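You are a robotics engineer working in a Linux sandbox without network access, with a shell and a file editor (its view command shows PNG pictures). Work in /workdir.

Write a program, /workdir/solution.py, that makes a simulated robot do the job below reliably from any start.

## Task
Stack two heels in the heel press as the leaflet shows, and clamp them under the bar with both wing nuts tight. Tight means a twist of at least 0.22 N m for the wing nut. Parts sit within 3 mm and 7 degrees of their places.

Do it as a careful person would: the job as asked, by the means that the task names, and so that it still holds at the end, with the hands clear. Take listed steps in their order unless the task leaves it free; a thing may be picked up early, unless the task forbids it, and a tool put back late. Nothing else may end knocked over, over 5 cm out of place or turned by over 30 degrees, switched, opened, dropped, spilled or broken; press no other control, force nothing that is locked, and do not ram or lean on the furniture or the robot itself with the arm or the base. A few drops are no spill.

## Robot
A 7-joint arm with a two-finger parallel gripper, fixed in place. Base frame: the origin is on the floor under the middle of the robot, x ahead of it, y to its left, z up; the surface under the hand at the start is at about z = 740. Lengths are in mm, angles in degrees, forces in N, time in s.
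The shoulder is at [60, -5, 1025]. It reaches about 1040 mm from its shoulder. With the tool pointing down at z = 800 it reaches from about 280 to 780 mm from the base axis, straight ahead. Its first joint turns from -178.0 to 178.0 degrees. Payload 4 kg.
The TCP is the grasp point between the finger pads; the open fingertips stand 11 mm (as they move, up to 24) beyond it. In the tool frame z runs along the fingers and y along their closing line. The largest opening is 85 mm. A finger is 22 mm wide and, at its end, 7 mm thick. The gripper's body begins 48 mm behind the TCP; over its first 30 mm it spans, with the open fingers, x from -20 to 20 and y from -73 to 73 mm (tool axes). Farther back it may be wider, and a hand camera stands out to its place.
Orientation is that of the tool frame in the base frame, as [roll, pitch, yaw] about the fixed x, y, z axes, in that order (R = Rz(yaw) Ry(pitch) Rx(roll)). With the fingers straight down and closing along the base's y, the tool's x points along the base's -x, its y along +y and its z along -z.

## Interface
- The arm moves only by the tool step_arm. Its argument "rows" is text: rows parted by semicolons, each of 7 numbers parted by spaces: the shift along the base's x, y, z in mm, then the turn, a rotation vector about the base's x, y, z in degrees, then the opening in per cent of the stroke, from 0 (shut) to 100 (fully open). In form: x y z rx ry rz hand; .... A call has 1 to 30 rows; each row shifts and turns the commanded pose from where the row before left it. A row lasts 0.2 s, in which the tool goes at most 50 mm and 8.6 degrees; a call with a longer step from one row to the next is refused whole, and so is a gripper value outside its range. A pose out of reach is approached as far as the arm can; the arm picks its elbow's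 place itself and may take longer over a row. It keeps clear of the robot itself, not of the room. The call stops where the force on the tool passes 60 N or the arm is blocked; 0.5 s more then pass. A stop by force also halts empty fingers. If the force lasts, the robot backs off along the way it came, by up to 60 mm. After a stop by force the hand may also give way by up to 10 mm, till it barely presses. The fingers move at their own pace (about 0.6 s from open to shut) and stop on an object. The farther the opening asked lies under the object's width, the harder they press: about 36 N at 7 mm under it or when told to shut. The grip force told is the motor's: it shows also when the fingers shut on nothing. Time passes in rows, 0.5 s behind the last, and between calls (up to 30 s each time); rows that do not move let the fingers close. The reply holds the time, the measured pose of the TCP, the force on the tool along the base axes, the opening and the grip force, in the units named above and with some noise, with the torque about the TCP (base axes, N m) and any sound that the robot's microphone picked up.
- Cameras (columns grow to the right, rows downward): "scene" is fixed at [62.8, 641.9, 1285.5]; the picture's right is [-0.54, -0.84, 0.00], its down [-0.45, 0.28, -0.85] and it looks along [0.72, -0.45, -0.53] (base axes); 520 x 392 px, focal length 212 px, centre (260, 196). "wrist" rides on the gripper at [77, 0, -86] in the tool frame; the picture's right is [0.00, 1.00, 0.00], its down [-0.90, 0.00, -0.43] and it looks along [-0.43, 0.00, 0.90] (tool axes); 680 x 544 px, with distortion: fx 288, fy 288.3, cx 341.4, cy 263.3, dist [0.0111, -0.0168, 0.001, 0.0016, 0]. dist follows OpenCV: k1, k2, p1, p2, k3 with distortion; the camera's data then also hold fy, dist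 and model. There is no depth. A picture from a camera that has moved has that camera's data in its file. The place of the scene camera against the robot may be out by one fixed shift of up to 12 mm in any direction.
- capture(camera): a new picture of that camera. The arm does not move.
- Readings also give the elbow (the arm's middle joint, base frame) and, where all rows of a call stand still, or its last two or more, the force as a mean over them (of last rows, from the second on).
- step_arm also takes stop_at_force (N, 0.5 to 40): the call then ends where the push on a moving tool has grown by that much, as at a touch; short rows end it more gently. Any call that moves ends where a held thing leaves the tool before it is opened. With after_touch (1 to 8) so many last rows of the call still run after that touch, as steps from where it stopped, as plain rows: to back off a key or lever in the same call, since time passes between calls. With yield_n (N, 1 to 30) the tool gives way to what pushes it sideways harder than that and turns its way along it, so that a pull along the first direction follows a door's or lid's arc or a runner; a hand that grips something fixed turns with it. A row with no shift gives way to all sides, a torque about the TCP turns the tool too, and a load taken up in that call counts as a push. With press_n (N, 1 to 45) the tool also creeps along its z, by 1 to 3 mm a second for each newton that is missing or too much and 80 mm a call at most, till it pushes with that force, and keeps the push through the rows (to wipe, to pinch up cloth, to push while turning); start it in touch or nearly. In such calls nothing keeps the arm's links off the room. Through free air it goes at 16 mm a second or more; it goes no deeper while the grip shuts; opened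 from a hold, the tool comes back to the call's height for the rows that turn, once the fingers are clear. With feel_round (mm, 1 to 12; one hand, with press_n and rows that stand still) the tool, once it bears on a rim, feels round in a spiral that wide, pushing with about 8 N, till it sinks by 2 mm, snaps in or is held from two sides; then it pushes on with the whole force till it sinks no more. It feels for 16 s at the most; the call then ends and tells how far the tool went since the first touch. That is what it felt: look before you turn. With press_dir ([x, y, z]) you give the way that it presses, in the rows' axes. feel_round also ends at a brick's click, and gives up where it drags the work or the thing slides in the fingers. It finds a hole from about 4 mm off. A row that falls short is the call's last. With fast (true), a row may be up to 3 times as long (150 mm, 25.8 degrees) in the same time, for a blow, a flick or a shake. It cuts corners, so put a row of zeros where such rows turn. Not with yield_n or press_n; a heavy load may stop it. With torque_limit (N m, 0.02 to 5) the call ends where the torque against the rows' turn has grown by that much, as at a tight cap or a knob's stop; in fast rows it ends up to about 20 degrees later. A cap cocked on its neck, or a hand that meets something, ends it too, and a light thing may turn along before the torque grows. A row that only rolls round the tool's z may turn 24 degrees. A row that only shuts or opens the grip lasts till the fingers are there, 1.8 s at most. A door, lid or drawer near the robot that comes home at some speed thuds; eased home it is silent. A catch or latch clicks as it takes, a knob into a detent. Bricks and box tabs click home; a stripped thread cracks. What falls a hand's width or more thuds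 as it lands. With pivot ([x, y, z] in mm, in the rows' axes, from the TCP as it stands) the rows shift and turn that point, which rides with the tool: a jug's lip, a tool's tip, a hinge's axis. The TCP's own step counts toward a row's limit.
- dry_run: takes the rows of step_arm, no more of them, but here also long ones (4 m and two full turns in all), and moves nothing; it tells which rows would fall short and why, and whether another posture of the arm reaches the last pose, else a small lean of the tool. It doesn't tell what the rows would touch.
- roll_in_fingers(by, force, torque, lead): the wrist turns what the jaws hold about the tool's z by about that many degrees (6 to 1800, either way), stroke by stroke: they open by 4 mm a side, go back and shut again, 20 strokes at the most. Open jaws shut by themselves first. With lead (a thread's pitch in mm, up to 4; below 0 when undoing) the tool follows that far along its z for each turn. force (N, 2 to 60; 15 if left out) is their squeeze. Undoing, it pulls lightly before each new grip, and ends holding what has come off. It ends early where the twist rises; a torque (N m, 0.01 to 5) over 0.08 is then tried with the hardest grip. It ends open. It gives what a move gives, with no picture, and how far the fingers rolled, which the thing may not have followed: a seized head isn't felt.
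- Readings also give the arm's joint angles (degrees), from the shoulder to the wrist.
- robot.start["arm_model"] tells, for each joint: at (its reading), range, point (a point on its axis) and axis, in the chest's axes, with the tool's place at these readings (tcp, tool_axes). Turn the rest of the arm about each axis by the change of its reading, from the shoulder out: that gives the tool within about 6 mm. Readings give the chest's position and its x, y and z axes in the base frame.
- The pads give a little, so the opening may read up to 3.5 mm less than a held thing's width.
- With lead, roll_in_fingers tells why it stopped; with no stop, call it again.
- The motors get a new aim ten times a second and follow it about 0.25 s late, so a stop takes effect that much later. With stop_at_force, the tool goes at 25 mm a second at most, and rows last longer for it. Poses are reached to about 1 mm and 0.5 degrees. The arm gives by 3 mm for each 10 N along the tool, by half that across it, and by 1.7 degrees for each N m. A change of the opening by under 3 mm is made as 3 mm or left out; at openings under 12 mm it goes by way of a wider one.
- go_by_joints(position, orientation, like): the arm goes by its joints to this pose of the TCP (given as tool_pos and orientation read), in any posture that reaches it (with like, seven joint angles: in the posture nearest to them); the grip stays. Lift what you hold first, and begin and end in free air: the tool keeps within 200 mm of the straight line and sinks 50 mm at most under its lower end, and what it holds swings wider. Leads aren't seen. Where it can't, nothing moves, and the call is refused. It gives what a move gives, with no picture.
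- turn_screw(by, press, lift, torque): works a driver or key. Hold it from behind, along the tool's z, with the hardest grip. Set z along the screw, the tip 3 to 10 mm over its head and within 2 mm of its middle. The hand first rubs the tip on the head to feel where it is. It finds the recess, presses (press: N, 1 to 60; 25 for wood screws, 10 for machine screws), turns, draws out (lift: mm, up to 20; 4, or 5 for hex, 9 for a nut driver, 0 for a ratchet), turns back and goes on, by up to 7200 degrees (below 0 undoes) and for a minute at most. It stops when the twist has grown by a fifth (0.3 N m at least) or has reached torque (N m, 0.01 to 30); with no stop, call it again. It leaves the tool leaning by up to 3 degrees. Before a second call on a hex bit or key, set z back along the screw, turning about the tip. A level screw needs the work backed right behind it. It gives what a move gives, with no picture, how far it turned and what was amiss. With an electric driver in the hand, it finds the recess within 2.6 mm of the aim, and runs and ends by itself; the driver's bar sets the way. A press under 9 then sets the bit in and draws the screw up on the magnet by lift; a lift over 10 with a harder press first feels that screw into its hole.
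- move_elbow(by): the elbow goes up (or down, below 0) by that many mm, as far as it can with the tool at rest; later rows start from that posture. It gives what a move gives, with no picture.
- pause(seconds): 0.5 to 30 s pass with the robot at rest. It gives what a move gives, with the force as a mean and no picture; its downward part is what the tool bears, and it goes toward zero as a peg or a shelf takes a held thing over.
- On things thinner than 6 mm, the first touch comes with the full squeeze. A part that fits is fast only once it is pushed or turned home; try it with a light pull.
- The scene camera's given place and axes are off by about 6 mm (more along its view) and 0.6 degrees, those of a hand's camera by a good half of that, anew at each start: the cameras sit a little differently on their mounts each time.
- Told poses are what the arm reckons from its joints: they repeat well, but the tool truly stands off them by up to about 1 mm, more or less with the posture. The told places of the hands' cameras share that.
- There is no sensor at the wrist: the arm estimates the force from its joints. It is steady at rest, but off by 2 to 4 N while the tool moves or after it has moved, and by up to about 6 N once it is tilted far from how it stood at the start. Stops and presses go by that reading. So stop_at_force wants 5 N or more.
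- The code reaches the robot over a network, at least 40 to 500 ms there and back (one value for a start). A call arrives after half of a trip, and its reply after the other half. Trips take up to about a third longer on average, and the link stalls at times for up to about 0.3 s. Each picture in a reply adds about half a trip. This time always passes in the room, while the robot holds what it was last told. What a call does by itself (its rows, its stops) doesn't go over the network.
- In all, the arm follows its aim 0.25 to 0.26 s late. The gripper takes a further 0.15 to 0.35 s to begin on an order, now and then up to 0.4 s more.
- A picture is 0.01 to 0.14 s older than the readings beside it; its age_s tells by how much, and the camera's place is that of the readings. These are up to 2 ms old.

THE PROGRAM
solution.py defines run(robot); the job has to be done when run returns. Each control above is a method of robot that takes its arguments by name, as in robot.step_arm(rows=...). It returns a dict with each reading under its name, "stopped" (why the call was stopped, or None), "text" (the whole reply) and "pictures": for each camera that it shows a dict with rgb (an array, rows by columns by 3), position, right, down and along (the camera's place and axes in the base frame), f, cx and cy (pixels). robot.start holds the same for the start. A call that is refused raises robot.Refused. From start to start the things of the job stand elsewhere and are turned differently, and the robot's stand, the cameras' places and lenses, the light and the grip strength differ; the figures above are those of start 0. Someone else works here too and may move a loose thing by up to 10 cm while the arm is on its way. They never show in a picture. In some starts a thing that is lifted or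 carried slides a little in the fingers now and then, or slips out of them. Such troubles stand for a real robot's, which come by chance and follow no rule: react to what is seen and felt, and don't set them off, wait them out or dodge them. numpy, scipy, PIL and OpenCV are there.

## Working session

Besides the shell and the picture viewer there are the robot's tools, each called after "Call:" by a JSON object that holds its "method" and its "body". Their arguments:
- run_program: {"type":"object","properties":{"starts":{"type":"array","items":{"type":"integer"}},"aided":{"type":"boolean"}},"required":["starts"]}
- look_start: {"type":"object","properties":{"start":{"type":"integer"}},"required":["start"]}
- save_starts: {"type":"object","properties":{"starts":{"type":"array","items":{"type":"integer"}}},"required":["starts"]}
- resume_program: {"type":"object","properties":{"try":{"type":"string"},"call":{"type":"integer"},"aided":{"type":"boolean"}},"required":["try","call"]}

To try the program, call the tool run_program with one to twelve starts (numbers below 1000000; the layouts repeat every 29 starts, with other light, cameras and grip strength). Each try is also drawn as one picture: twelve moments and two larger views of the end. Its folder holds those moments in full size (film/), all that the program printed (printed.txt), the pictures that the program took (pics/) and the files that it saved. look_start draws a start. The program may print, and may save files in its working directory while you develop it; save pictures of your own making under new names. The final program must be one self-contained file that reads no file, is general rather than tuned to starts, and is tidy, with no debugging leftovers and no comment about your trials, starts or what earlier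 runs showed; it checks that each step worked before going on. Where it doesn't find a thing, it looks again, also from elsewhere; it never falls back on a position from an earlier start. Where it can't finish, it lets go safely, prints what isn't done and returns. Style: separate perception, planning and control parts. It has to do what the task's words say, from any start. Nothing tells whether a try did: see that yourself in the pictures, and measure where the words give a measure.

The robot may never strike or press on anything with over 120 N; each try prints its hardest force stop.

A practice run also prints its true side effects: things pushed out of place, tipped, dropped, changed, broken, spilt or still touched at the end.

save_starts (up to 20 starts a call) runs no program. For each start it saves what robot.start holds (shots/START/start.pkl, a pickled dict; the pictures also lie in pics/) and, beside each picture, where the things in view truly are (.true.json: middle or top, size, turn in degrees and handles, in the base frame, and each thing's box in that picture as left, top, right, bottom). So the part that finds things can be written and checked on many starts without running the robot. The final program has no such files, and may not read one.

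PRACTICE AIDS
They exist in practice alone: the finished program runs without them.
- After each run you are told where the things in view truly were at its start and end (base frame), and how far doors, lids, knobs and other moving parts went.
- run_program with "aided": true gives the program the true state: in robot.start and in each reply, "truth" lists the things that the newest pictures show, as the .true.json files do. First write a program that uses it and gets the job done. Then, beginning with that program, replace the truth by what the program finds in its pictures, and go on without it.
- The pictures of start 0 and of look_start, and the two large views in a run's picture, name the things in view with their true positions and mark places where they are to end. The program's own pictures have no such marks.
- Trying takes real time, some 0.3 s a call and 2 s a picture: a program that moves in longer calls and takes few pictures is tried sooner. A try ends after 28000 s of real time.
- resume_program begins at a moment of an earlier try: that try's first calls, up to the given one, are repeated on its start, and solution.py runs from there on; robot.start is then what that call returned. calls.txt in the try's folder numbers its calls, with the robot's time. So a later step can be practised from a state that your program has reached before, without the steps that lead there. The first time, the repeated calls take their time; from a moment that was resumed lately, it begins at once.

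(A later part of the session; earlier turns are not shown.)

```bash
cd /workdir; ls; ls src dev; wc -l src/*.py
```

```text
dev
pics
runs
shots
solution.py
src
start0
dev:
ba.py
build.sh
cam.py
exp_nut.py
exp_nut2.py
exp_post.py
exp_survey.py
exp_touch.py
h.py
hooks.py
lib0.py
lib1.py
mont.py
t_cal.py
t_parts.py
t_plan.py
t_plate.py

src:
p0_models.py
p1_perception.py
p2_planning.py
p3_control.py
p4_job.py
  346 src/p0_models.py
  367 src/p1_perception.py
  342 src/p2_planning.py
  100 src/p3_control.py
  329 src/p4_job.py
 1484 total
```

```bash
cd /workdir; cat src/p0*.py src/p1*.py
```

```text
"""Stack two heels in the heel press, lay the bar on them and tighten both wing nuts.

The file has five parts: models, perception, planning, control and the job itself.
Lengths are in mm, angles in degrees; poses are 4 x 4 matrices in the base frame.
"""
import functools
import itertools
from dataclasses import dataclass

import cv2
import numpy as np
from scipy.optimize import least_squares
from scipy.spatial import cKDTree
from scipy.spatial.transform import Rotation


# ======================================================================================
# Models: poses, the hand, the press and the parts
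# ======================================================================================

class Trouble(Exception):
    """A step did not work; the message says what was seen or felt."""


def shift(x=0.0, y=0.0, z=0.0):
    pose = np.eye(4)
    pose[:3, 3] = x, y, z
    return pose


def turn(x=0.0, y=0.0, z=0.0):
    """The pose of a rotation vector."""
    pose = np.eye(4)
    pose[:3, :3] = cv2.Rodrigues(np.radians([x, y, z], dtype=float))[0]
    return pose


def nudge(six):
    """The pose of three shifts and a rotation vector."""
    return shift(*six[:3]) @ turn(*six[3:])


def inverse(pose):
    return np.linalg.inv(pose)


def apply(pose, points):
    return np.asarray(points, float) @ pose[:3, :3].T + pose[:3, 3]


def difference(start, goal):
    """Shift and rotation vector, along the base axes, that lead from one pose to another."""
    rotation = Rotation.from_matrix(goal[:3, :3] @ start[:3, :3].T)
    return np.r_[goal[:3, 3] - start[:3, 3], rotation.as_rotvec(degrees=True)]


def stepped(pose, row):
    """A pose after a shift and a turn along the base axes; the reverse of difference."""
    return shift(*(pose[:3, 3] + row[:3])) @ turn(*row[3:]) @ shift(*-pose[:3, 3]) @ pose


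def distance(a, b):
    return float(np.linalg.norm(a[:3, 3] - b[:3, 3]))


def wrap(angle):
    return (angle + 180.0) % 360.0 - 180.0


def yaw_of(pose):
    """The direction of a pose's x axis, judged by its y axis, which stays level under a tilt."""
    return float(np.degrees(np.arctan2(-pose[0, 1], pose[1, 1])))


def slant_of(pose):
    """The angle between a pose's z axis and the vertical."""
    return float(np.degrees(np.arccos(np.clip(pose[2, 2], -1, 1))))


def level(x, y, z, yaw):
    return shift(x, y, z) @ turn(z=yaw)


def raised(pose, height):
    return shift(z=height) @ pose


def at_height(pose, z):
    return raised(pose, z - pose[2, 3])


DOWN = turn(x=180)


def tool_pose(point, heading, tilt=0.0):
    """Fingers down, the camera on the side of heading; a tilt swings the fingers to that side."""
    return level(*point, heading) @ turn(y=-tilt) @ DOWN


BENCH_Z = 740.0
SHOULDER = np.array([60.0, 0.0, 1025.0])
STROKE = 85.0


def fingertip_z(opening):
    """How far the fingertips stand beyond the TCP; they swing forward as they shut."""
    return np.sqrt(57.15 ** 2 - (opening / 2 - 4.9) ** 2) - 32.5


@functools.lru_cache(maxsize=None)
def hand_boxes(opening):
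    """Boxes (lower and upper corners, tool frame) that enclose the hand; fingers first."""
    y, tip = opening / 2, fingertip_z(opening)
    finger = [((-11, y, tip - 38), (11, y + 7, tip)),
              ((-9, y + 7, tip - 38), (9, y + 12, tip - 7)),
              ((-14, y + 1, tip - 57), (14, y + 18, tip - 37)),
              ((-14, y + 18, tip - 62), (14, y + 31, tip - 44)),
              ((-20, 0.4 * y + 4, tip - 80), (20, 0.5 * y + 52, tip - 57)),
              ((-20, 30, -92), (20, 71, tip - 80))]
    mirrored = [((lo[0], -hi[1], lo[2]), (hi[0], -lo[1], hi[2])) for lo, hi in finger]
    body = [((-20, -42, -100), (20, 42, -48)),
            ((-42, -42, -330), (42, 42, -100)),
            ((-53, -19, -120), (-20, 19, -82)),
            ((38, -46, -172), (86, 46, -138)),
            ((38, -22, -122), (103, 22, -82))]
    return np.array(finger + mirrored + body, float)


def circle(centre, radius, count):
    """Points on a level circle, and their outward normals."""
    angle = (np.arange(count) + 0.5) * 2 * np.pi / count
    normals = np.c_[np.cos(angle), np.sin(angle), np.zeros(count)]
    return np.add(centre, radius * normals), normals


def along_polygon(corners, spacing):
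    """Evenly spaced points on an anticlockwise level polygon, and their outward normals."""
    corners = np.asarray(corners, float)
    sides = np.roll(corners, -1, 0) - corners
    lengths = np.linalg.norm(sides, axis=1)
    ends = np.cumsum(lengths)
    count = int(ends[-1] / spacing)
    run = (np.arange(count) + 0.5) * ends[-1] / count
    side = np.searchsorted(ends, run)
    ahead = sides[side] / lengths[side, None]
    points = corners[side] + ahead * (run - ends[side] + lengths[side])[:, None]
    return np.c_[points, np.zeros(count)], np.c_[ahead[:, 1], -ahead[:, 0], np.zeros(count)]


def rectangle(half_x, half_y):
    return np.array([(half_x, -half_y), (half_x, half_y), (-half_x, half_y), (-half_x, -half_y)], float)


def heel_outline(width, margin=0.0):
    """A heel's outline about the middle of its two pin holes; x points to its round back."""
    radius, corner = width / 2 + margin, width / 2 - 1.5 + margin
    angle = np.radians(np.linspace(-90, 90, 37))
    back = np.c_[width / 2 - 19 + radius * np.cos(angle), radius * np.sin(angle)]
    across = np.linspace(1, -1, 13)
    return np.r_[back, np.c_[-18 - margin - 2 * across ** 2, corner * across]]


# The press, about the middle of its plate's top; x points away from its lettering.
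PLATE = rectangle(54, 134)
PLATE_HEIGHT = 16.0
SCREWS = [(x, y, 0.5) for x in (-43, 43) for y in (-124, 124)]
HEEL_PLACES = (46.0, -46.0)
PIN_HOLES = (10.0, -10.0)
PIN_HEIGHT = 40.7
STUD_X, STUD_PLACES, STUD_HEIGHT = 3.0, (108.0, -108.0), 63.3
LEAD = 1.25

# The leaflet is a tent card: half its width, half its depth and its height.
LEAFLET = (210.0, 96.5, 265.0)

# Picture channels. A model edge names the one that falls from its inside to its outside.
BRIGHT, DARK, WARM, YELLOW, EITHER = range(5)


@dataclass
class Edges:
    """Points on a thing's edges; seen from the camera, the inside lies left of each tangent."""
    points: np.ndarray
    tangents: np.ndarray
    channels: np.ndarray
    weights: np.ndarray

    @staticmethod
    def flat(points, normals, channels, weight=1.0):
        ones = np.ones(len(points))
        return Edges(points, np.cross((0, 0, 1), normals), (channels * ones).astype(int), weight * ones)

    @staticmethod
    def join(*groups):
        return Edges(*(np.concatenate(columns) for columns in zip(*(vars(group).values() for group in groups))))

    def only(self, chosen):
        return Edges(*(column[chosen] for column in vars(self).values()))


def press_edges(_eye):
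    """The screws' sockets and both sides of the printed heel outlines."""
    groups = [Edges.flat(*circle(screw, 1.9, 12), DARK, 2.0) for screw in SCREWS]
    for y in HEEL_PLACES:
        points, normals = along_polygon(heel_outline(58, 1.9) + (0, y), 5.0)
        groups.append(Edges.flat(points + 0.9 * normals, normals, BRIGHT, 0.3))
        groups.append(Edges.flat(points - 0.9 * normals, normals, DARK, 0.3))
    return Edges.join(*groups)


def leaflet_edges(_eye):
    """The foot and the sides of the leaflet's front face, about the middle of its foot."""
    half, depth, height = LEAFLET
    slope = np.hypot(depth, height)
    points, normals = along_polygon(rectangle(slope / 2, half) + (slope / 2, 0), 12.0)
    face = turn(y=-np.degrees(np.arctan2(height, depth)))
    edges = Edges.flat(points, normals, BRIGHT).only(points[:, 0] < 0.7 * slope)
    return Edges(apply(face, edges.points), apply(face, edges.tangents), edges.channels, edges.weights)


@dataclass
class Pinch:
    """A place on a part for the pads: the middle between them, the turn of their line from y, and their gap.

    With doubt, it holds less surely; only some pinches leave the fingers room in the press.
    """
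    point: tuple
    yaw: float
    width: float
    doubt: float = 0.0
    fits_press: bool = False


class Slab:
    """A flat part; its frame lies in its underside."""

    def __init__(self, name, colour, outline, thickness, holes, hole_radius, pinches):
        self.name, self.colour, self.outline, self.thickness = name, colour, outline, thickness
        self.holes, self.hole_radius, self.pinches = holes, hole_radius, pinches
        self.rim, self.normals = along_polygon(outline, 5.0 if colour == "metal" else 2.5)
        self.middle = np.r_[(outline.min(0) + outline.max(0)) / 2, thickness / 2]
        self.rests = [np.eye(4)]
        self.hull = np.r_[self.rim, self.rim + (0, 0, thickness)]

    def faces(self):
        """Point sets whose pictures make up the part's patch of colour."""
        return [np.c_[self.outline, np.full(len(self.outline), self.thickness)]]

    def edges(self, eye):
        top = self.rim + (0, 0, self.thickness)
        wall = ((eye - top) * self.normals).sum(1) * self.thickness / max(eye[2], 30.0)
        if self.colour == "black":
            rim = Edges.flat(np.where(wall[:, None] > 0, self.rim, top), self.normals, DARK, np.where(wall > 0, 0.6, 1))
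        elif self.colour == "metal":
            rim = Edges.flat(top, self.normals, EITHER)
        else:
            rim = Edges.flat(top, self.normals, np.where(wall > 1, BRIGHT, WARM), np.where(abs(wall) < 1, 0.5, 1))
        return Edges.join(rim, *(Edges.flat(*circle((0, y, self.thickness), self.hole_radius, 16), DARK, 2.0)
                                 for y in self.holes))


class WingNut:
    """Its frame lies in its foot, with z along the thread and y along the wings."""
    name, colour = "wing nut", "brass"
    RADIUS, LENGTH, SPAN, TIP_Z = 8.5, 12.0, 42.0, 15.5
    WING = [(7.0, 3.0), (11.0, 3.3), (20.9, 12.5), (21.0, 18.5), (19.2, 21.4), (16.0, 22.0), (12.2, 21.3), (7.0, 11.0)]
    middle = np.array([0, 0, 11.0])
    LYING, UPRIGHT = shift(z=RADIUS) @ turn(y=90), np.eye(4)
    rests = [LYING, LYING @ turn(z=19), LYING @ turn(z=-19), UPRIGHT]
    pinches = [Pinch((0, 0, TIP_Z), 0, SPAN, 0, True), Pinch((0, 0, TIP_Z), 180, SPAN, 0, True)]
    lying_pinches = [Pinch((0, 0, z), yaw, 42.0, 2) for z in (10, 21) for yaw in (0, 180)]
    lying_pinches += [Pinch((0, 0, 10), yaw, 20.0, 4) for yaw in (90, -90)]

    def __init__(self):
        hub = np.concatenate([circle((0, 0, z), self.RADIUS, 24)[0] for z in (0, self.LENGTH)])
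        wing = np.array([(x, y, z) for x in (-1.6, 1.6) for y, z in self.WING])
        self.pieces = [hub, wing, wing * (1, -1, 1)]
        self.hull = np.concatenate(self.pieces)

    def faces(self):
        return [piece[cv2.convexHull(piece[:, axes].astype(np.float32), returnPoints=False).ravel()]
                for piece in self.pieces for axes in ([0, 1], [1, 2], [0, 2])]

    def edges(self, eye):
        """The nut's silhouette as seen from the eye."""
        facing = np.linalg.inv(Rotation.align_vectors([eye - self.middle], [(0, 0, 1)])[0].as_matrix())

        def flatten(points):
            local = (points - eye) @ facing.T
            return (local[:, :2] * 100 / -local[:, 2:]).astype(np.float32)

        rings = [piece[cv2.convexHull(flatten(piece), returnPoints=False).ravel()] for piece in self.pieces]
        points, tangents = [], []
        for ring in rings:
            others = [flatten(other) for other in rings if other is not ring]
            for a, b in zip(ring, np.roll(ring, -1, 0)):
                count = int(np.linalg.norm(np.diff(flatten(np.array([a, b])), axis=0)) * np.linalg.norm(eye) / 150 + 0.6)
                along = a + np.outer((np.arange(count) + 0.5) / max(count, 1), b - a)
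                for point, flat in zip(along, flatten(along).tolist()):
                    if all(cv2.pointPolygonTest(other, flat, True) < -0.3 for other in others):
                        points.append(point)
                        tangents.append((b - a) / np.linalg.norm(b - a))
        return Edges(np.array(points), np.array(tangents), np.full(len(points), YELLOW), np.ones(len(points)))


def heel_layer(name, colour, width, thickness, holes):
    """Between the press's studs the fingers have room only at a heel's breast and back, not at its sides."""
    radius, z = width / 2, thickness - 2.5
    pinches = [Pinch((radius - 19.5, 0, z), yaw, width + 1, 0, True) for yaw in (90, -90)]
    pinches += [Pinch((radius - 23, 0, z), yaw, width) for yaw in (0, 180)]
    for side in (1, -1):
        corner = np.array([-radius - 1, side * (radius - 1.5)])
        length = np.linalg.norm(corner)
        middle = (radius - 19, 0) + corner * (length - radius) / (2 * length)
        across = np.degrees(np.arctan2(corner[1], corner[0]))
        pinches += [Pinch((*middle, z), across + yaw, length + radius, 3) for yaw in (90, -90)]
    return Slab(name, colour, heel_outline(width), thickness, holes, 2.5, pinches)


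LIFTS = [heel_layer(f"{size} heel lift", colour, width, 9.0, PIN_HOLES)
         for size, colour, width in (("largest", "brown", 58), ("large", "tan", 54),
                                     ("medium", "brown", 50), ("small", "tan", 46))]
TIP = heel_layer("rubber heel tip", "black", 44, 8.0, ())
BAR = Slab("press bar", "metal", rectangle(14, 124), 12.0, STUD_PLACES, 4.8,
           [Pinch((0, side * y, 8), side * 90, 28, abs(y - 13) / 6, y > 0)
            for y in (13, 28, -5, -25) for side in (1, -1)])
NUT = WingNut()
LAYERS = LIFTS + [TIP]
KINDS = LAYERS + [BAR, NUT]

# The leaflet's steps: each part, and whether it goes on the left (0) or the right (1) of the press.
STEPS = [(kind, side) for kind in KINDS for side in ((0,) if kind is BAR else (0, 1))]


@dataclass(eq=False)
class Part:
    kind: object
    pose: np.ndarray

    @property
    def middle(self):
        return apply(self.pose, self.kind.middle)

    @property
    def lying(self):
        return self.kind is NUT and slant_of(self.pose) > 45


# ======================================================================================
# Perception
# ======================================================================================

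def hidden_by_hand(eye, points, opening, margin):
    """Which points the hand hides from an eye, all in the tool frame."""
    boxes = hand_boxes(round(opening))[:-1]
    rays = (points - eye)[:, None, :]
    rays = np.where(np.abs(rays) < 1e-9, 1e-9, rays)
    a, b = (boxes[:, 0] - margin - eye) / rays, (boxes[:, 1] + margin - eye) / rays
    enter, leave = np.minimum(a, b).max(2), np.maximum(a, b).min(2)
    return ((enter < leave) & (enter < 1) & (leave > 0)).any(1)


def told_camera(picture):
    pose = shift(*picture["position"])
    pose[:3, :3] = Rotation.from_matrix(np.array([picture["right"], picture["down"], picture["along"]]).T).as_matrix()
    return pose


class View:
    """A picture of the wrist camera, with the camera's pose and the hand's state."""

    def __init__(self, picture, tool, opening, mount):
        self.told, self.tool, self.opening = told_camera(picture), tool, opening
        self.focal = np.array([picture["f"], picture.get("fy", picture["f"])])
< truncated lines 375-437 >
..., yaw=0.0):
        return self.plane @ level(*(self.corner + self.step * np.array([column, row])), 0, yaw)


def plate_candidates(view):
    """Poses of green patches that may be the press, those most like its plate first."""
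    sheet = Sheet(view, shift(*view.eye[:2], BENCH_Z + PLATE_HEIGHT), 600, 600, 2.5)
    red, green, blue = np.moveaxis(cv2.GaussianBlur(sheet.rgb, (0, 0), 1.0) + 0.02, -1, 0)
    found = []
    for tint in (1.05, 1.1, 1.18):
        mask = ((green > tint * red) & (green > 0.98 * blue) & (green > 0.2) & sheet.seen).astype(np.uint8)
        mask = cv2.morphologyEx(mask, cv2.MORPH_CLOSE, np.ones((5, 5)))
        mask = cv2.morphologyEx(mask, cv2.MORPH_OPEN, np.ones((3, 3)))
        for contour in cv2.findContours(mask, cv2.RETR_EXTERNAL, cv2.CHAIN_APPROX_SIMPLE)[0]:
            if cv2.contourArea(contour) * sheet.step ** 2 > 3000:
                centre, sides, angle = cv2.minAreaRect(contour)
                unlike = np.abs(np.sort(sides) * sheet.step - 2 * PLATE[1]).sum()
                found.append((unlike, sheet.pose_at(*centre, angle + 90 * (sides[0] > sides[1]))))
    return [pose for _, pose in sorted(found, key=lambda item: item[0])]


@dataclass
class Fit:
    """A model's pose, and the share of its visible edges that the picture bears out."""
    pose: np.ndarray
    support: float
    seen: float


def trace_edges(view, pose, edges, reach):
    """Search across the edges' pictures for the steps that they cause.

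    Returns the visible edges, the steps' pixels, the directions of search and which steps were found.
    """
    edges = edges.only(view.sees(apply(pose, edges.points)))
    if len(edges.points) < 6:
        return edges.only(slice(0)), np.zeros((0, 2)), np.zeros((0, 2)), np.zeros(0, bool)
    pixels = view.project(apply(pose, edges.points))
    ahead = view.project(apply(pose, edges.points + 0.2 * edges.tangents)) - pixels
    ahead /= np.linalg.norm(ahead, axis=1, keepdims=True) + 1e-9
    across = np.c_[-ahead[:, 1], ahead[:, 0]]
    reach = max(1.6, reach * view.focal[0] / np.linalg.norm(apply(pose, edges.points.mean(0)) - view.eye))
    offsets = np.arange(-np.ceil(2 * reach) - 3, np.ceil(2 * reach) + 4) / 2
    lines = pixels[:, None] + offsets[:, None] * across[:, None]
    profiles = sum(cv2.remap(view.channels, (lines + side * ahead[:, None]).astype(np.float32), None, cv2.INTER_CUBIC)
                   for side in (-0.8, 0, 0.8)) / 3
    rows = np.arange(len(pixels))
    profiles = profiles[rows, :, edges.channels % 4]
    fall = profiles[:, :-4] + profiles[:, 1:-3] - profiles[:, 3:-1] - profiles[:, 4:]
    fall = np.where(edges.channels[:, None] == EITHER, np.abs(fall), fall)
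    before, at, after = fall[:, :-2], fall[:, 1:-1], fall[:, 2:]
    peaks = np.where((at >= before) & (at > after) & (at > 0.07), np.sqrt(np.abs(at)), 0)
    best = (peaks * np.exp(-0.5 * (offsets[3:-3] / reach) ** 2)).argmax(1)
    before, at, after = before[rows, best], at[rows, best], after[rows, best]
    fine = np.clip(0.25 * (after - before) / np.maximum(2 * at - before - after, 1e-6), -0.25, 0.25)
    return edges, pixels + (offsets[3:-3][best] + fine)[:, None] * across, across, peaks[rows, best] > 0


def misfit(view, pose, trace):
    """How many pixels each model edge lies from its step in the picture."""
    edges, pixels, across, found = trace
    return ((view.project(apply(pose, edges.points)) - pixels) * across).sum(1) * found


def softened(errors, weights, scale):
    """Residuals whose squares grow only slowly beyond the scale, so that false steps count little."""
    return np.sign(errors) * np.sqrt(weights * np.log1p((errors / scale) ** 2)) * scale / 0.5


def support_of(view, pose, trace):
    edges, _, _, found = trace
    return float((edges.weights * (found & (np.abs(misfit(view, pose, trace)) < 1))).sum() / (edges.weights.sum() + 1e-9))


def fit_model(view, model, pose, spread, reaches=(4, 2.5, 1.5, 1), pivot=None):
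    """Fit a model's edges to a picture. The spread tells how far the pose may shift and turn, about a pivot."""
    pivot = shift(*pose[:3, 3]) if pivot is None else pivot
    spread, local = np.array(spread, float), inverse(pivot) @ pose
    change = np.zeros(6)
    for reach in reaches:
        edges = model(apply(inverse(pose), view.eye))
        trace = trace_edges(view, pose, edges, reach)

        def residuals(change):
            errors = misfit(view, pivot @ nudge(change * spread) @ local, trace)
            return np.r_[softened(errors, trace[0].weights, 0.3 + 0.3 * reach), change]

        change = least_squares(residuals, change, max_nfev=12, xtol=1e-4).x
        pose = pivot @ nudge(change * spread) @ local
    return Fit(pose, support_of(view, pose, trace), len(trace[0].points) / len(edges.points))


def fit_press(view, guess):
    """The press's pose from a rough one, whichever way round it stands."""
    fits = [fit_model(view, press_edges, guess @ level(x, y, 0, yaw), (10, 10, 4, 0.3, 0.3, 3), (6, 4, 2.5, 1.5))
            for yaw in (0, 180) for x, y in ((0, 0), (-7, 0), (7, 0), (0, 7), (0, -7))]
    best = max(fits, key=lambda fit: fit.support * min(1, 2 * fit.seen))
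    return Fit(level(*best.pose[:3, 3], yaw_of(best.pose)), best.support, best.seen)


def calibrate(views, press):
    """Solve for the camera's error on its mount and the press's pose, from views in different directions."""
    fits = [fit_press_near(view, press) for view in views]
    good = [(view, fit) for view, fit in zip(views, fits) if fit.support > 0.6 and fit.seen > 0.5]
    if len(good) < 4:
        raise Trouble("the press was not seen well enough to calibrate the camera")
    traces = [trace_edges(view, fit.pose, press_edges(None), 1) for view, fit in good]
    spread = np.array([4, 4, 4, 0.5, 0.5, 0.5, 20, 20, 1, 5])

    def unpack(change):
        change = change * spread
        return nudge(change[:6]), level(*(press[:2, 3] + change[6:8]), BENCH_Z + PLATE_HEIGHT + change[8],
                                        yaw_of(press) + change[9])

    def residuals(change):
        mount, pose = unpack(change)
        errors = []
        for (view, _), trace in zip(good, traces):
            view.remount(mount)
            errors.append(softened(misfit(view, pose, trace), trace[0].weights / 20, 1.0))
        return np.concatenate(errors + [change])

    return unpack(least_squares(residuals, np.zeros(10)).x)


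def fit_press_near(view, press):
    fits = [fit_model(view, press_edges, press @ shift(x, y), (6, 6, 4, 0.6, 0.6, 1), (5, 3, 2, 1.5, 1))
            for x, y in ((0, 0), (-4, -4), (4, 4), (-4, 4), (4, -4))]
    return max(fits, key=lambda fit: fit.support)


def find_leaflet(views, press):
    """The pose of the middle of the leaflet's foot: a long, straight step from the bench up to white."""
    best, guess = 0.0, None
    for yaw in np.arange(-45, 46, 1.5):
        plane = at_height(press, BENCH_Z) @ level(200, 0, 0, yaw)
        total, count = 0, 0
        for view in views:
            sheet = Sheet(view, plane, 150, 510, 3.0)
            light = sheet.rgb.min(2)
            ratio = np.minimum(light[:, 6:], light[:, 4:-2]) / (np.maximum(light[:, :-6], light[:, 2:-4]) + 0.05)
            seen = sheet.seen[:, 6:] & sheet.seen[:, :-6]
            total, count = total + np.clip(5 * (ratio - 1), 0, 1) * seen, count + seen
        step = (total / np.maximum(count, 1)).astype(np.float32)
        length = int(2 * LEAFLET[0] / sheet.step)
        score = cv2.blur(step, (1, length)) * 1.8 - cv2.blur(step, (1, length + 40)) * 0.8 * (length + 40) / length
        row, column = np.unravel_index(score.argmax(), score.shape)
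        if score[row, column] > best:
            best, guess = score[row, column], sheet.pose_at(column + 3, row)
    if best < 0.4:
        return None
    fits = [fit_model(view, leaflet_edges, guess, (5, 20, 0.01, 0.01, 0.01, 1), (25, 12, 6, 3)) for view in views]
    return max(fits, key=lambda fit: fit.support * fit.seen).pose


def colour_mask(sheet, colour):
    """The sheet's pixels that have a part's colour."""
    red, green, blue = np.moveaxis(cv2.GaussianBlur(sheet.rgb, (0, 0), 0.7) + 0.01, -1, 0)
    light = (red + green + blue) / 3
    ruddy, golden = (red - green) / (red + green), (green - blue) / (green + blue)
    size = int(55 / sheet.step) | 1
    around = cv2.blur(cv2.morphologyEx(light, cv2.MORPH_CLOSE, np.ones((size, size))), (9, 9))
    return sheet.seen & {
        "brown": (ruddy > 0.12) & (golden < 0.2) & (golden > 0.02) & (light < 0.95),
        "tan": (ruddy > -0.02) & (ruddy < 0.15) & (golden > 0.08) & (golden < 0.25) & (light > 0.6 * around),
        "brass": (golden > 0.21) & (ruddy > -0.03),
        "black": (light < 0.62 * around) & (np.abs(ruddy) < 0.07) & (np.abs(golden) < 0.1) & (light > 0.1),
    }[colour]


def patch_of(kind, pose, eye, height, step, half):
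    """A picture of a part's patch of colour on the level plane at a height, centred under its middle."""
    patch = np.zeros((2 * half + 1,) * 2, np.uint8)
    for face in kind.faces():
        rays = apply(pose, face) - eye
        points = eye[:2] + rays[:, :2] * (height - eye[2]) / rays[:, 2:] - apply(pose, kind.middle)[:2]
        cv2.fillPoly(patch, [np.round((points / step + half) * 16).astype(np.int32)], 1, shift=4)
    return patch


def resting(kind, rest, point, yaw, floor):
    """The pose of a part that rests on the floor in a given way, with its middle over a point."""
    return level(point[0], point[1], floor, yaw) @ shift(*-apply(rest, kind.middle)[:2]) @ rest


def match_patches(view, kind, near, floor):
    """Poses near a point at which a part's shape covers its colour, and little of it lies around."""
    step, half, height = 1.25, 32, floor + 9
    sheet = Sheet(view, shift(near[0], near[1], height), 85, 85, step)
    mask = colour_mask(sheet, kind.colour).astype(np.float32)
    guesses = []
    for rest in kind.rests:
        best, angle = -1.0, 0.0
        for yaw in range(0, 360, 8):
            patch = patch_of(kind, resting(kind, rest, near, yaw, floor), view.eye, height, step, half)
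            ring = cv2.dilate(patch, np.ones((7, 7))) - patch
            score = cv2.filter2D(mask, -1, np.float32(patch / patch.sum() - ring / ring.sum()),
                                 borderType=cv2.BORDER_CONSTANT)
            best, angle = np.maximum(best, score), np.where(score > best, yaw, angle)
        peaks = (best >= cv2.dilate(np.float32(best), np.ones((25, 25))) - 1e-6) & (best > 0.45)
        for row, column in zip(*np.nonzero(peaks)):
            point = sheet.points[row, column]
            guesses.append((best[row, column], resting(kind, rest, point, angle[row, column], floor)))
    return guesses


def bar_guesses(sheet):
    """Poses of the bar at pairs of dark spots that lie as far apart as its holes."""
    light = np.log(sheet.rgb.mean(2) + 0.1)
    size = int(18 / sheet.step) | 1
    depth = cv2.GaussianBlur(cv2.morphologyEx(light, cv2.MORPH_BLACKHAT, np.ones((size, size))), (0, 0), 2.5 / sheet.step)
    spots = (depth >= cv2.dilate(depth, np.ones((size, size)))) & (depth > 0.3) & sheet.seen
    around = cv2.morphologyEx(sheet.rgb.min(2), cv2.MORPH_CLOSE, np.ones((size, size)))
    for a, b in itertools.combinations(sheet.points[spots & (around > 0.6)], 2):
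        if abs(np.linalg.norm(a - b) - 2 * STUD_PLACES[0]) < 6:
            yield level(*(a + b)[:2] / 2, a[2] - BAR.thickness, np.degrees(np.arctan2(*(a - b)[1::-1])) + 90)


def fit_resting(view, part):
    """The pose of a part that rests about where it is thought to; a lying nut may have rolled."""
    kind, pivot = part.kind, level(*part.middle, yaw_of(part.pose))
    spread = (5, 5, 0.3, 8, 1, 10) if part.lying else (5, 5, 0.3, 0.1, 0.1, 10)
    best = None
    for yaw in (0,) if kind is BAR else (0, 18, -18):
        fit = fit_model(view, kind.edges, pivot @ turn(z=yaw) @ inverse(pivot) @ part.pose, spread, pivot=pivot)
        if best is None or fit.support > best.support:
            best = fit
        if not 0.35 < best.support < 0.85:
            break
    return best


def fit_stacked(view, part):
    """The pose of a part in the press, where lighter or darker things may lie beneath it."""
    def outline(eye):
        edges = part.kind.edges(eye).only(slice(len(part.kind.rim)))
        darker = part.kind.colour in ("brown", "black") and part.kind is not LIFTS[0]
        return Edges(edges.points, edges.tangents, np.full_like(edges.channels, DARK), edges.weights) if darker else edges

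    return fit_model(view, outline, part.pose, (2, 2, 0.3, 0.1, 0.1, 3), (3, 2, 1.5, 1))


def find_parts(view, kinds, allowed, floor):
    """The loose parts of some kinds that a view shows, the best first; allowed tells where to look for them."""
    span = 1.3 * (view.eye[2] - floor)
    sheet = Sheet(view, shift(*view.eye[:2], floor + 9), span, span, span / 330)
    candidates = []
    for colour in sorted({kind.colour for kind in kinds} - {"metal"}):
        mask = cv2.morphologyEx(colour_mask(sheet, colour).astype(np.uint8), cv2.MORPH_OPEN, np.ones((3, 3)))
        _, _, stats, centres = cv2.connectedComponentsWithStats(mask)
        for area, centre in zip(stats[1:, cv2.CC_STAT_AREA] * sheet.step ** 2, centres[1:]):
            near = sheet.pose_at(*centre)[:3, 3]
            if (60 < area < 1500 if colour == "brass" else 900 < area < 9000) and allowed(near):
                candidates += [(score, Part(kind, guess)) for kind in kinds if kind.colour == colour
                               for score, guess in match_patches(view, kind, near, floor)]
    if BAR in kinds:
        sheet = Sheet(view, raised(sheet.plane, 3), span, span, sheet.step)
        candidates += [(0.8, Part(BAR, guess)) for guess in bar_guesses(sheet)
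                       if all(allowed(end) for end in apply(guess, [(0, y, 12) for y in STUD_PLACES]))]
    fits = [(score, part.kind, fit_resting(view, part)) for score, part in candidates if allowed(part.middle)]
    found = []
    for score, kind, fit in sorted(fits, key=lambda item: -item[0] - item[2].support):
        part = Part(kind, fit.pose)
        if fit.support > 0.68 and fit.seen > 0.75 and score + fit.support > 1.3:
            if all(np.linalg.norm(part.middle - other.middle) > 18 for other in found):
                found.append(part)
    return found


def fit_held(view, kind, expected, pinch):
    """The pose of a part in the fingers, which may have slid or turned between the pads; rubber is squashed."""
    pivot = shift(*(apply(expected, pinch.point) - view.tool[:3, 3])) @ view.tool
    jaws = level(*pinch.point, pinch.yaw)
    squash = jaws @ np.diag([1, min(1, view.opening / pinch.width) if kind is TIP else 1, 1, 1]) @ inverse(jaws)
    spread = (2, 1, 0.5, 0.2, 0.3, 2) if kind is NUT else (2, 1, 0.5, 0.4, 1.5, 2)
    fit = fit_model(view, kind.edges, expected @ squash, spread, pivot=pivot)
    return Fit(fit.pose @ inverse(squash), fit.support, fit.seen)
```

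```bash
cd /workdir; sed -n 20,100p src/p1_perception.py
```

```text
    return pose


class View:
    """A picture of the wrist camera, with the camera's pose and the hand's state."""

    def __init__(self, picture, tool, opening, mount):
        self.told, self.tool, self.opening = told_camera(picture), tool, opening
        self.focal = np.array([picture["f"], picture.get("fy", picture["f"])])
        self.centre = np.array([picture["cx"], picture["cy"]])
        self.distortion = picture.get("dist", np.zeros(5))
        self.rgb = np.asarray(picture["rgb"], np.float32)
        self.remount(mount)
        self.free = self._free_pixels()
        gains = self._balance()
        self.rgb = np.minimum(self.rgb * gains, 255 * gains.min())
        red, green, blue = np.moveaxis(cv2.GaussianBlur(self.rgb, (0, 0), 0.7), -1, 0)
        light = (red + green + blue) / 3
        self.channels = np.dstack([light, -light, 2 * (red - blue), 1.5 * (green - blue)])

    def remount(self, mount):
        """Set the camera's error on its mount: a pose in the camera's told frame."""
        self.camera = self.told @ mount
        self.eye = self.camera[:3, 3]

    def _free_pixels(self):
        rows, columns = self.rgb.shape[:2]
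        u, v = np.meshgrid(np.arange(2, columns, 4), np.arange(2, rows, 4))
        rays = np.c_[(np.c_[u.ravel(), v.ravel()] - self.centre) / self.focal, np.ones(u.size)]
        camera = inverse(self.tool) @ self.camera
        hidden = hidden_by_hand(camera[:3, 3], apply(camera, 400 * rays), self.opening, 3.0)
        free = (~hidden).reshape(u.shape).astype(np.uint8)
        return cv2.resize(free, (columns, rows), interpolation=cv2.INTER_NEAREST)

    def _balance(self):
        """Gains that make the bench, the commonest greyish surface, a neutral grey of 1."""
        pixels = self.rgb[self.free > 0][::7] + 1
        spread = np.log(pixels.max(1) / pixels.min(1))
        greyish = pixels[(spread < 0.3) & (pixels.mean(1) > 0.8 * np.median(pixels.mean(1)))]
        return (1 / np.median(greyish if len(greyish) > 200 else pixels, axis=0)).astype(np.float32)

    def project(self, points):
        local = (np.asarray(points, float) - self.eye) @ self.camera[:3, :3]
        depth = np.maximum(local[..., 2], 1e-3)
        x, y = np.clip(local[..., 0] / depth, -1.7, 1.7), np.clip(local[..., 1] / depth, -1.7, 1.7)
        k1, k2, p1, p2, k3 = self.distortion
        r2 = x * x + y * y
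        gain = 1 + np.minimum(r2, 2.9) * (k1 + np.minimum(r2, 2.9) * (k2 + np.minimum(r2, 2.9) * k3))
        bent = [x * gain + 2 * p1 * x * y + p2 * (r2 + 2 * x * x), y * gain + p1 * (r2 + 2 * y * y) + 2 * p2 * x * y]
        return np.stack(bent, -1) * self.focal + self.centre

    def sees(self, points, margin=1.0):
        """Which points lie in the picture and are not behind the hand."""
        u, v = self.project(points).T
        inside = (u > 4) & (v > 4) & (u < self.rgb.shape[1] - 5) & (v < self.rgb.shape[0] - 5)
        back = inverse(self.tool)
        return inside & ~hidden_by_hand(apply(back, self.eye), apply(back, points), self.opening, margin)


class Sheet:
    """A view redrawn to scale on a plane: columns run along the plane's x, rows along its y."""

    def __init__(self, view, plane, half_x, half_y, step):
        self.plane, self.step = plane, step
        x, y = np.meshgrid(np.arange(-half_x, half_x + step / 2, step), np.arange(-half_y, half_y + step / 2, step))
        self.corner = np.array([x[0, 0], y[0, 0]])
        self.points = apply(plane, np.stack([x, y, 0 * x], -1))
        pixels = view.project(self.points).astype(np.float32)
        self.rgb = cv2.remap(view.rgb, pixels, None, cv2.INTER_LINEAR, borderMode=cv2.BORDER_REPLICATE)
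        self.seen = cv2.remap(view.free, pixels, None, cv2.INTER_NEAREST) > 0

    def pose_at(self, column, row, yaw=0.0):
        return self.plane @ level(*(self.corner + self.step * np.array([column, row])), 0, yaw)


def plate_candidates(view):
    """Poses of green patches that may be the press, those most like its plate first."""
    sheet = Sheet(view, shift(*view.eye[:2], BENCH_Z + PLATE_HEIGHT), 600, 600, 2.5)
    red, green, blue = np.moveaxis(cv2.GaussianBlur(sheet.rgb, (0, 0), 1.0) + 0.02, -1, 0)
    found = []
    for tint in (1.05, 1.1, 1.18):
```

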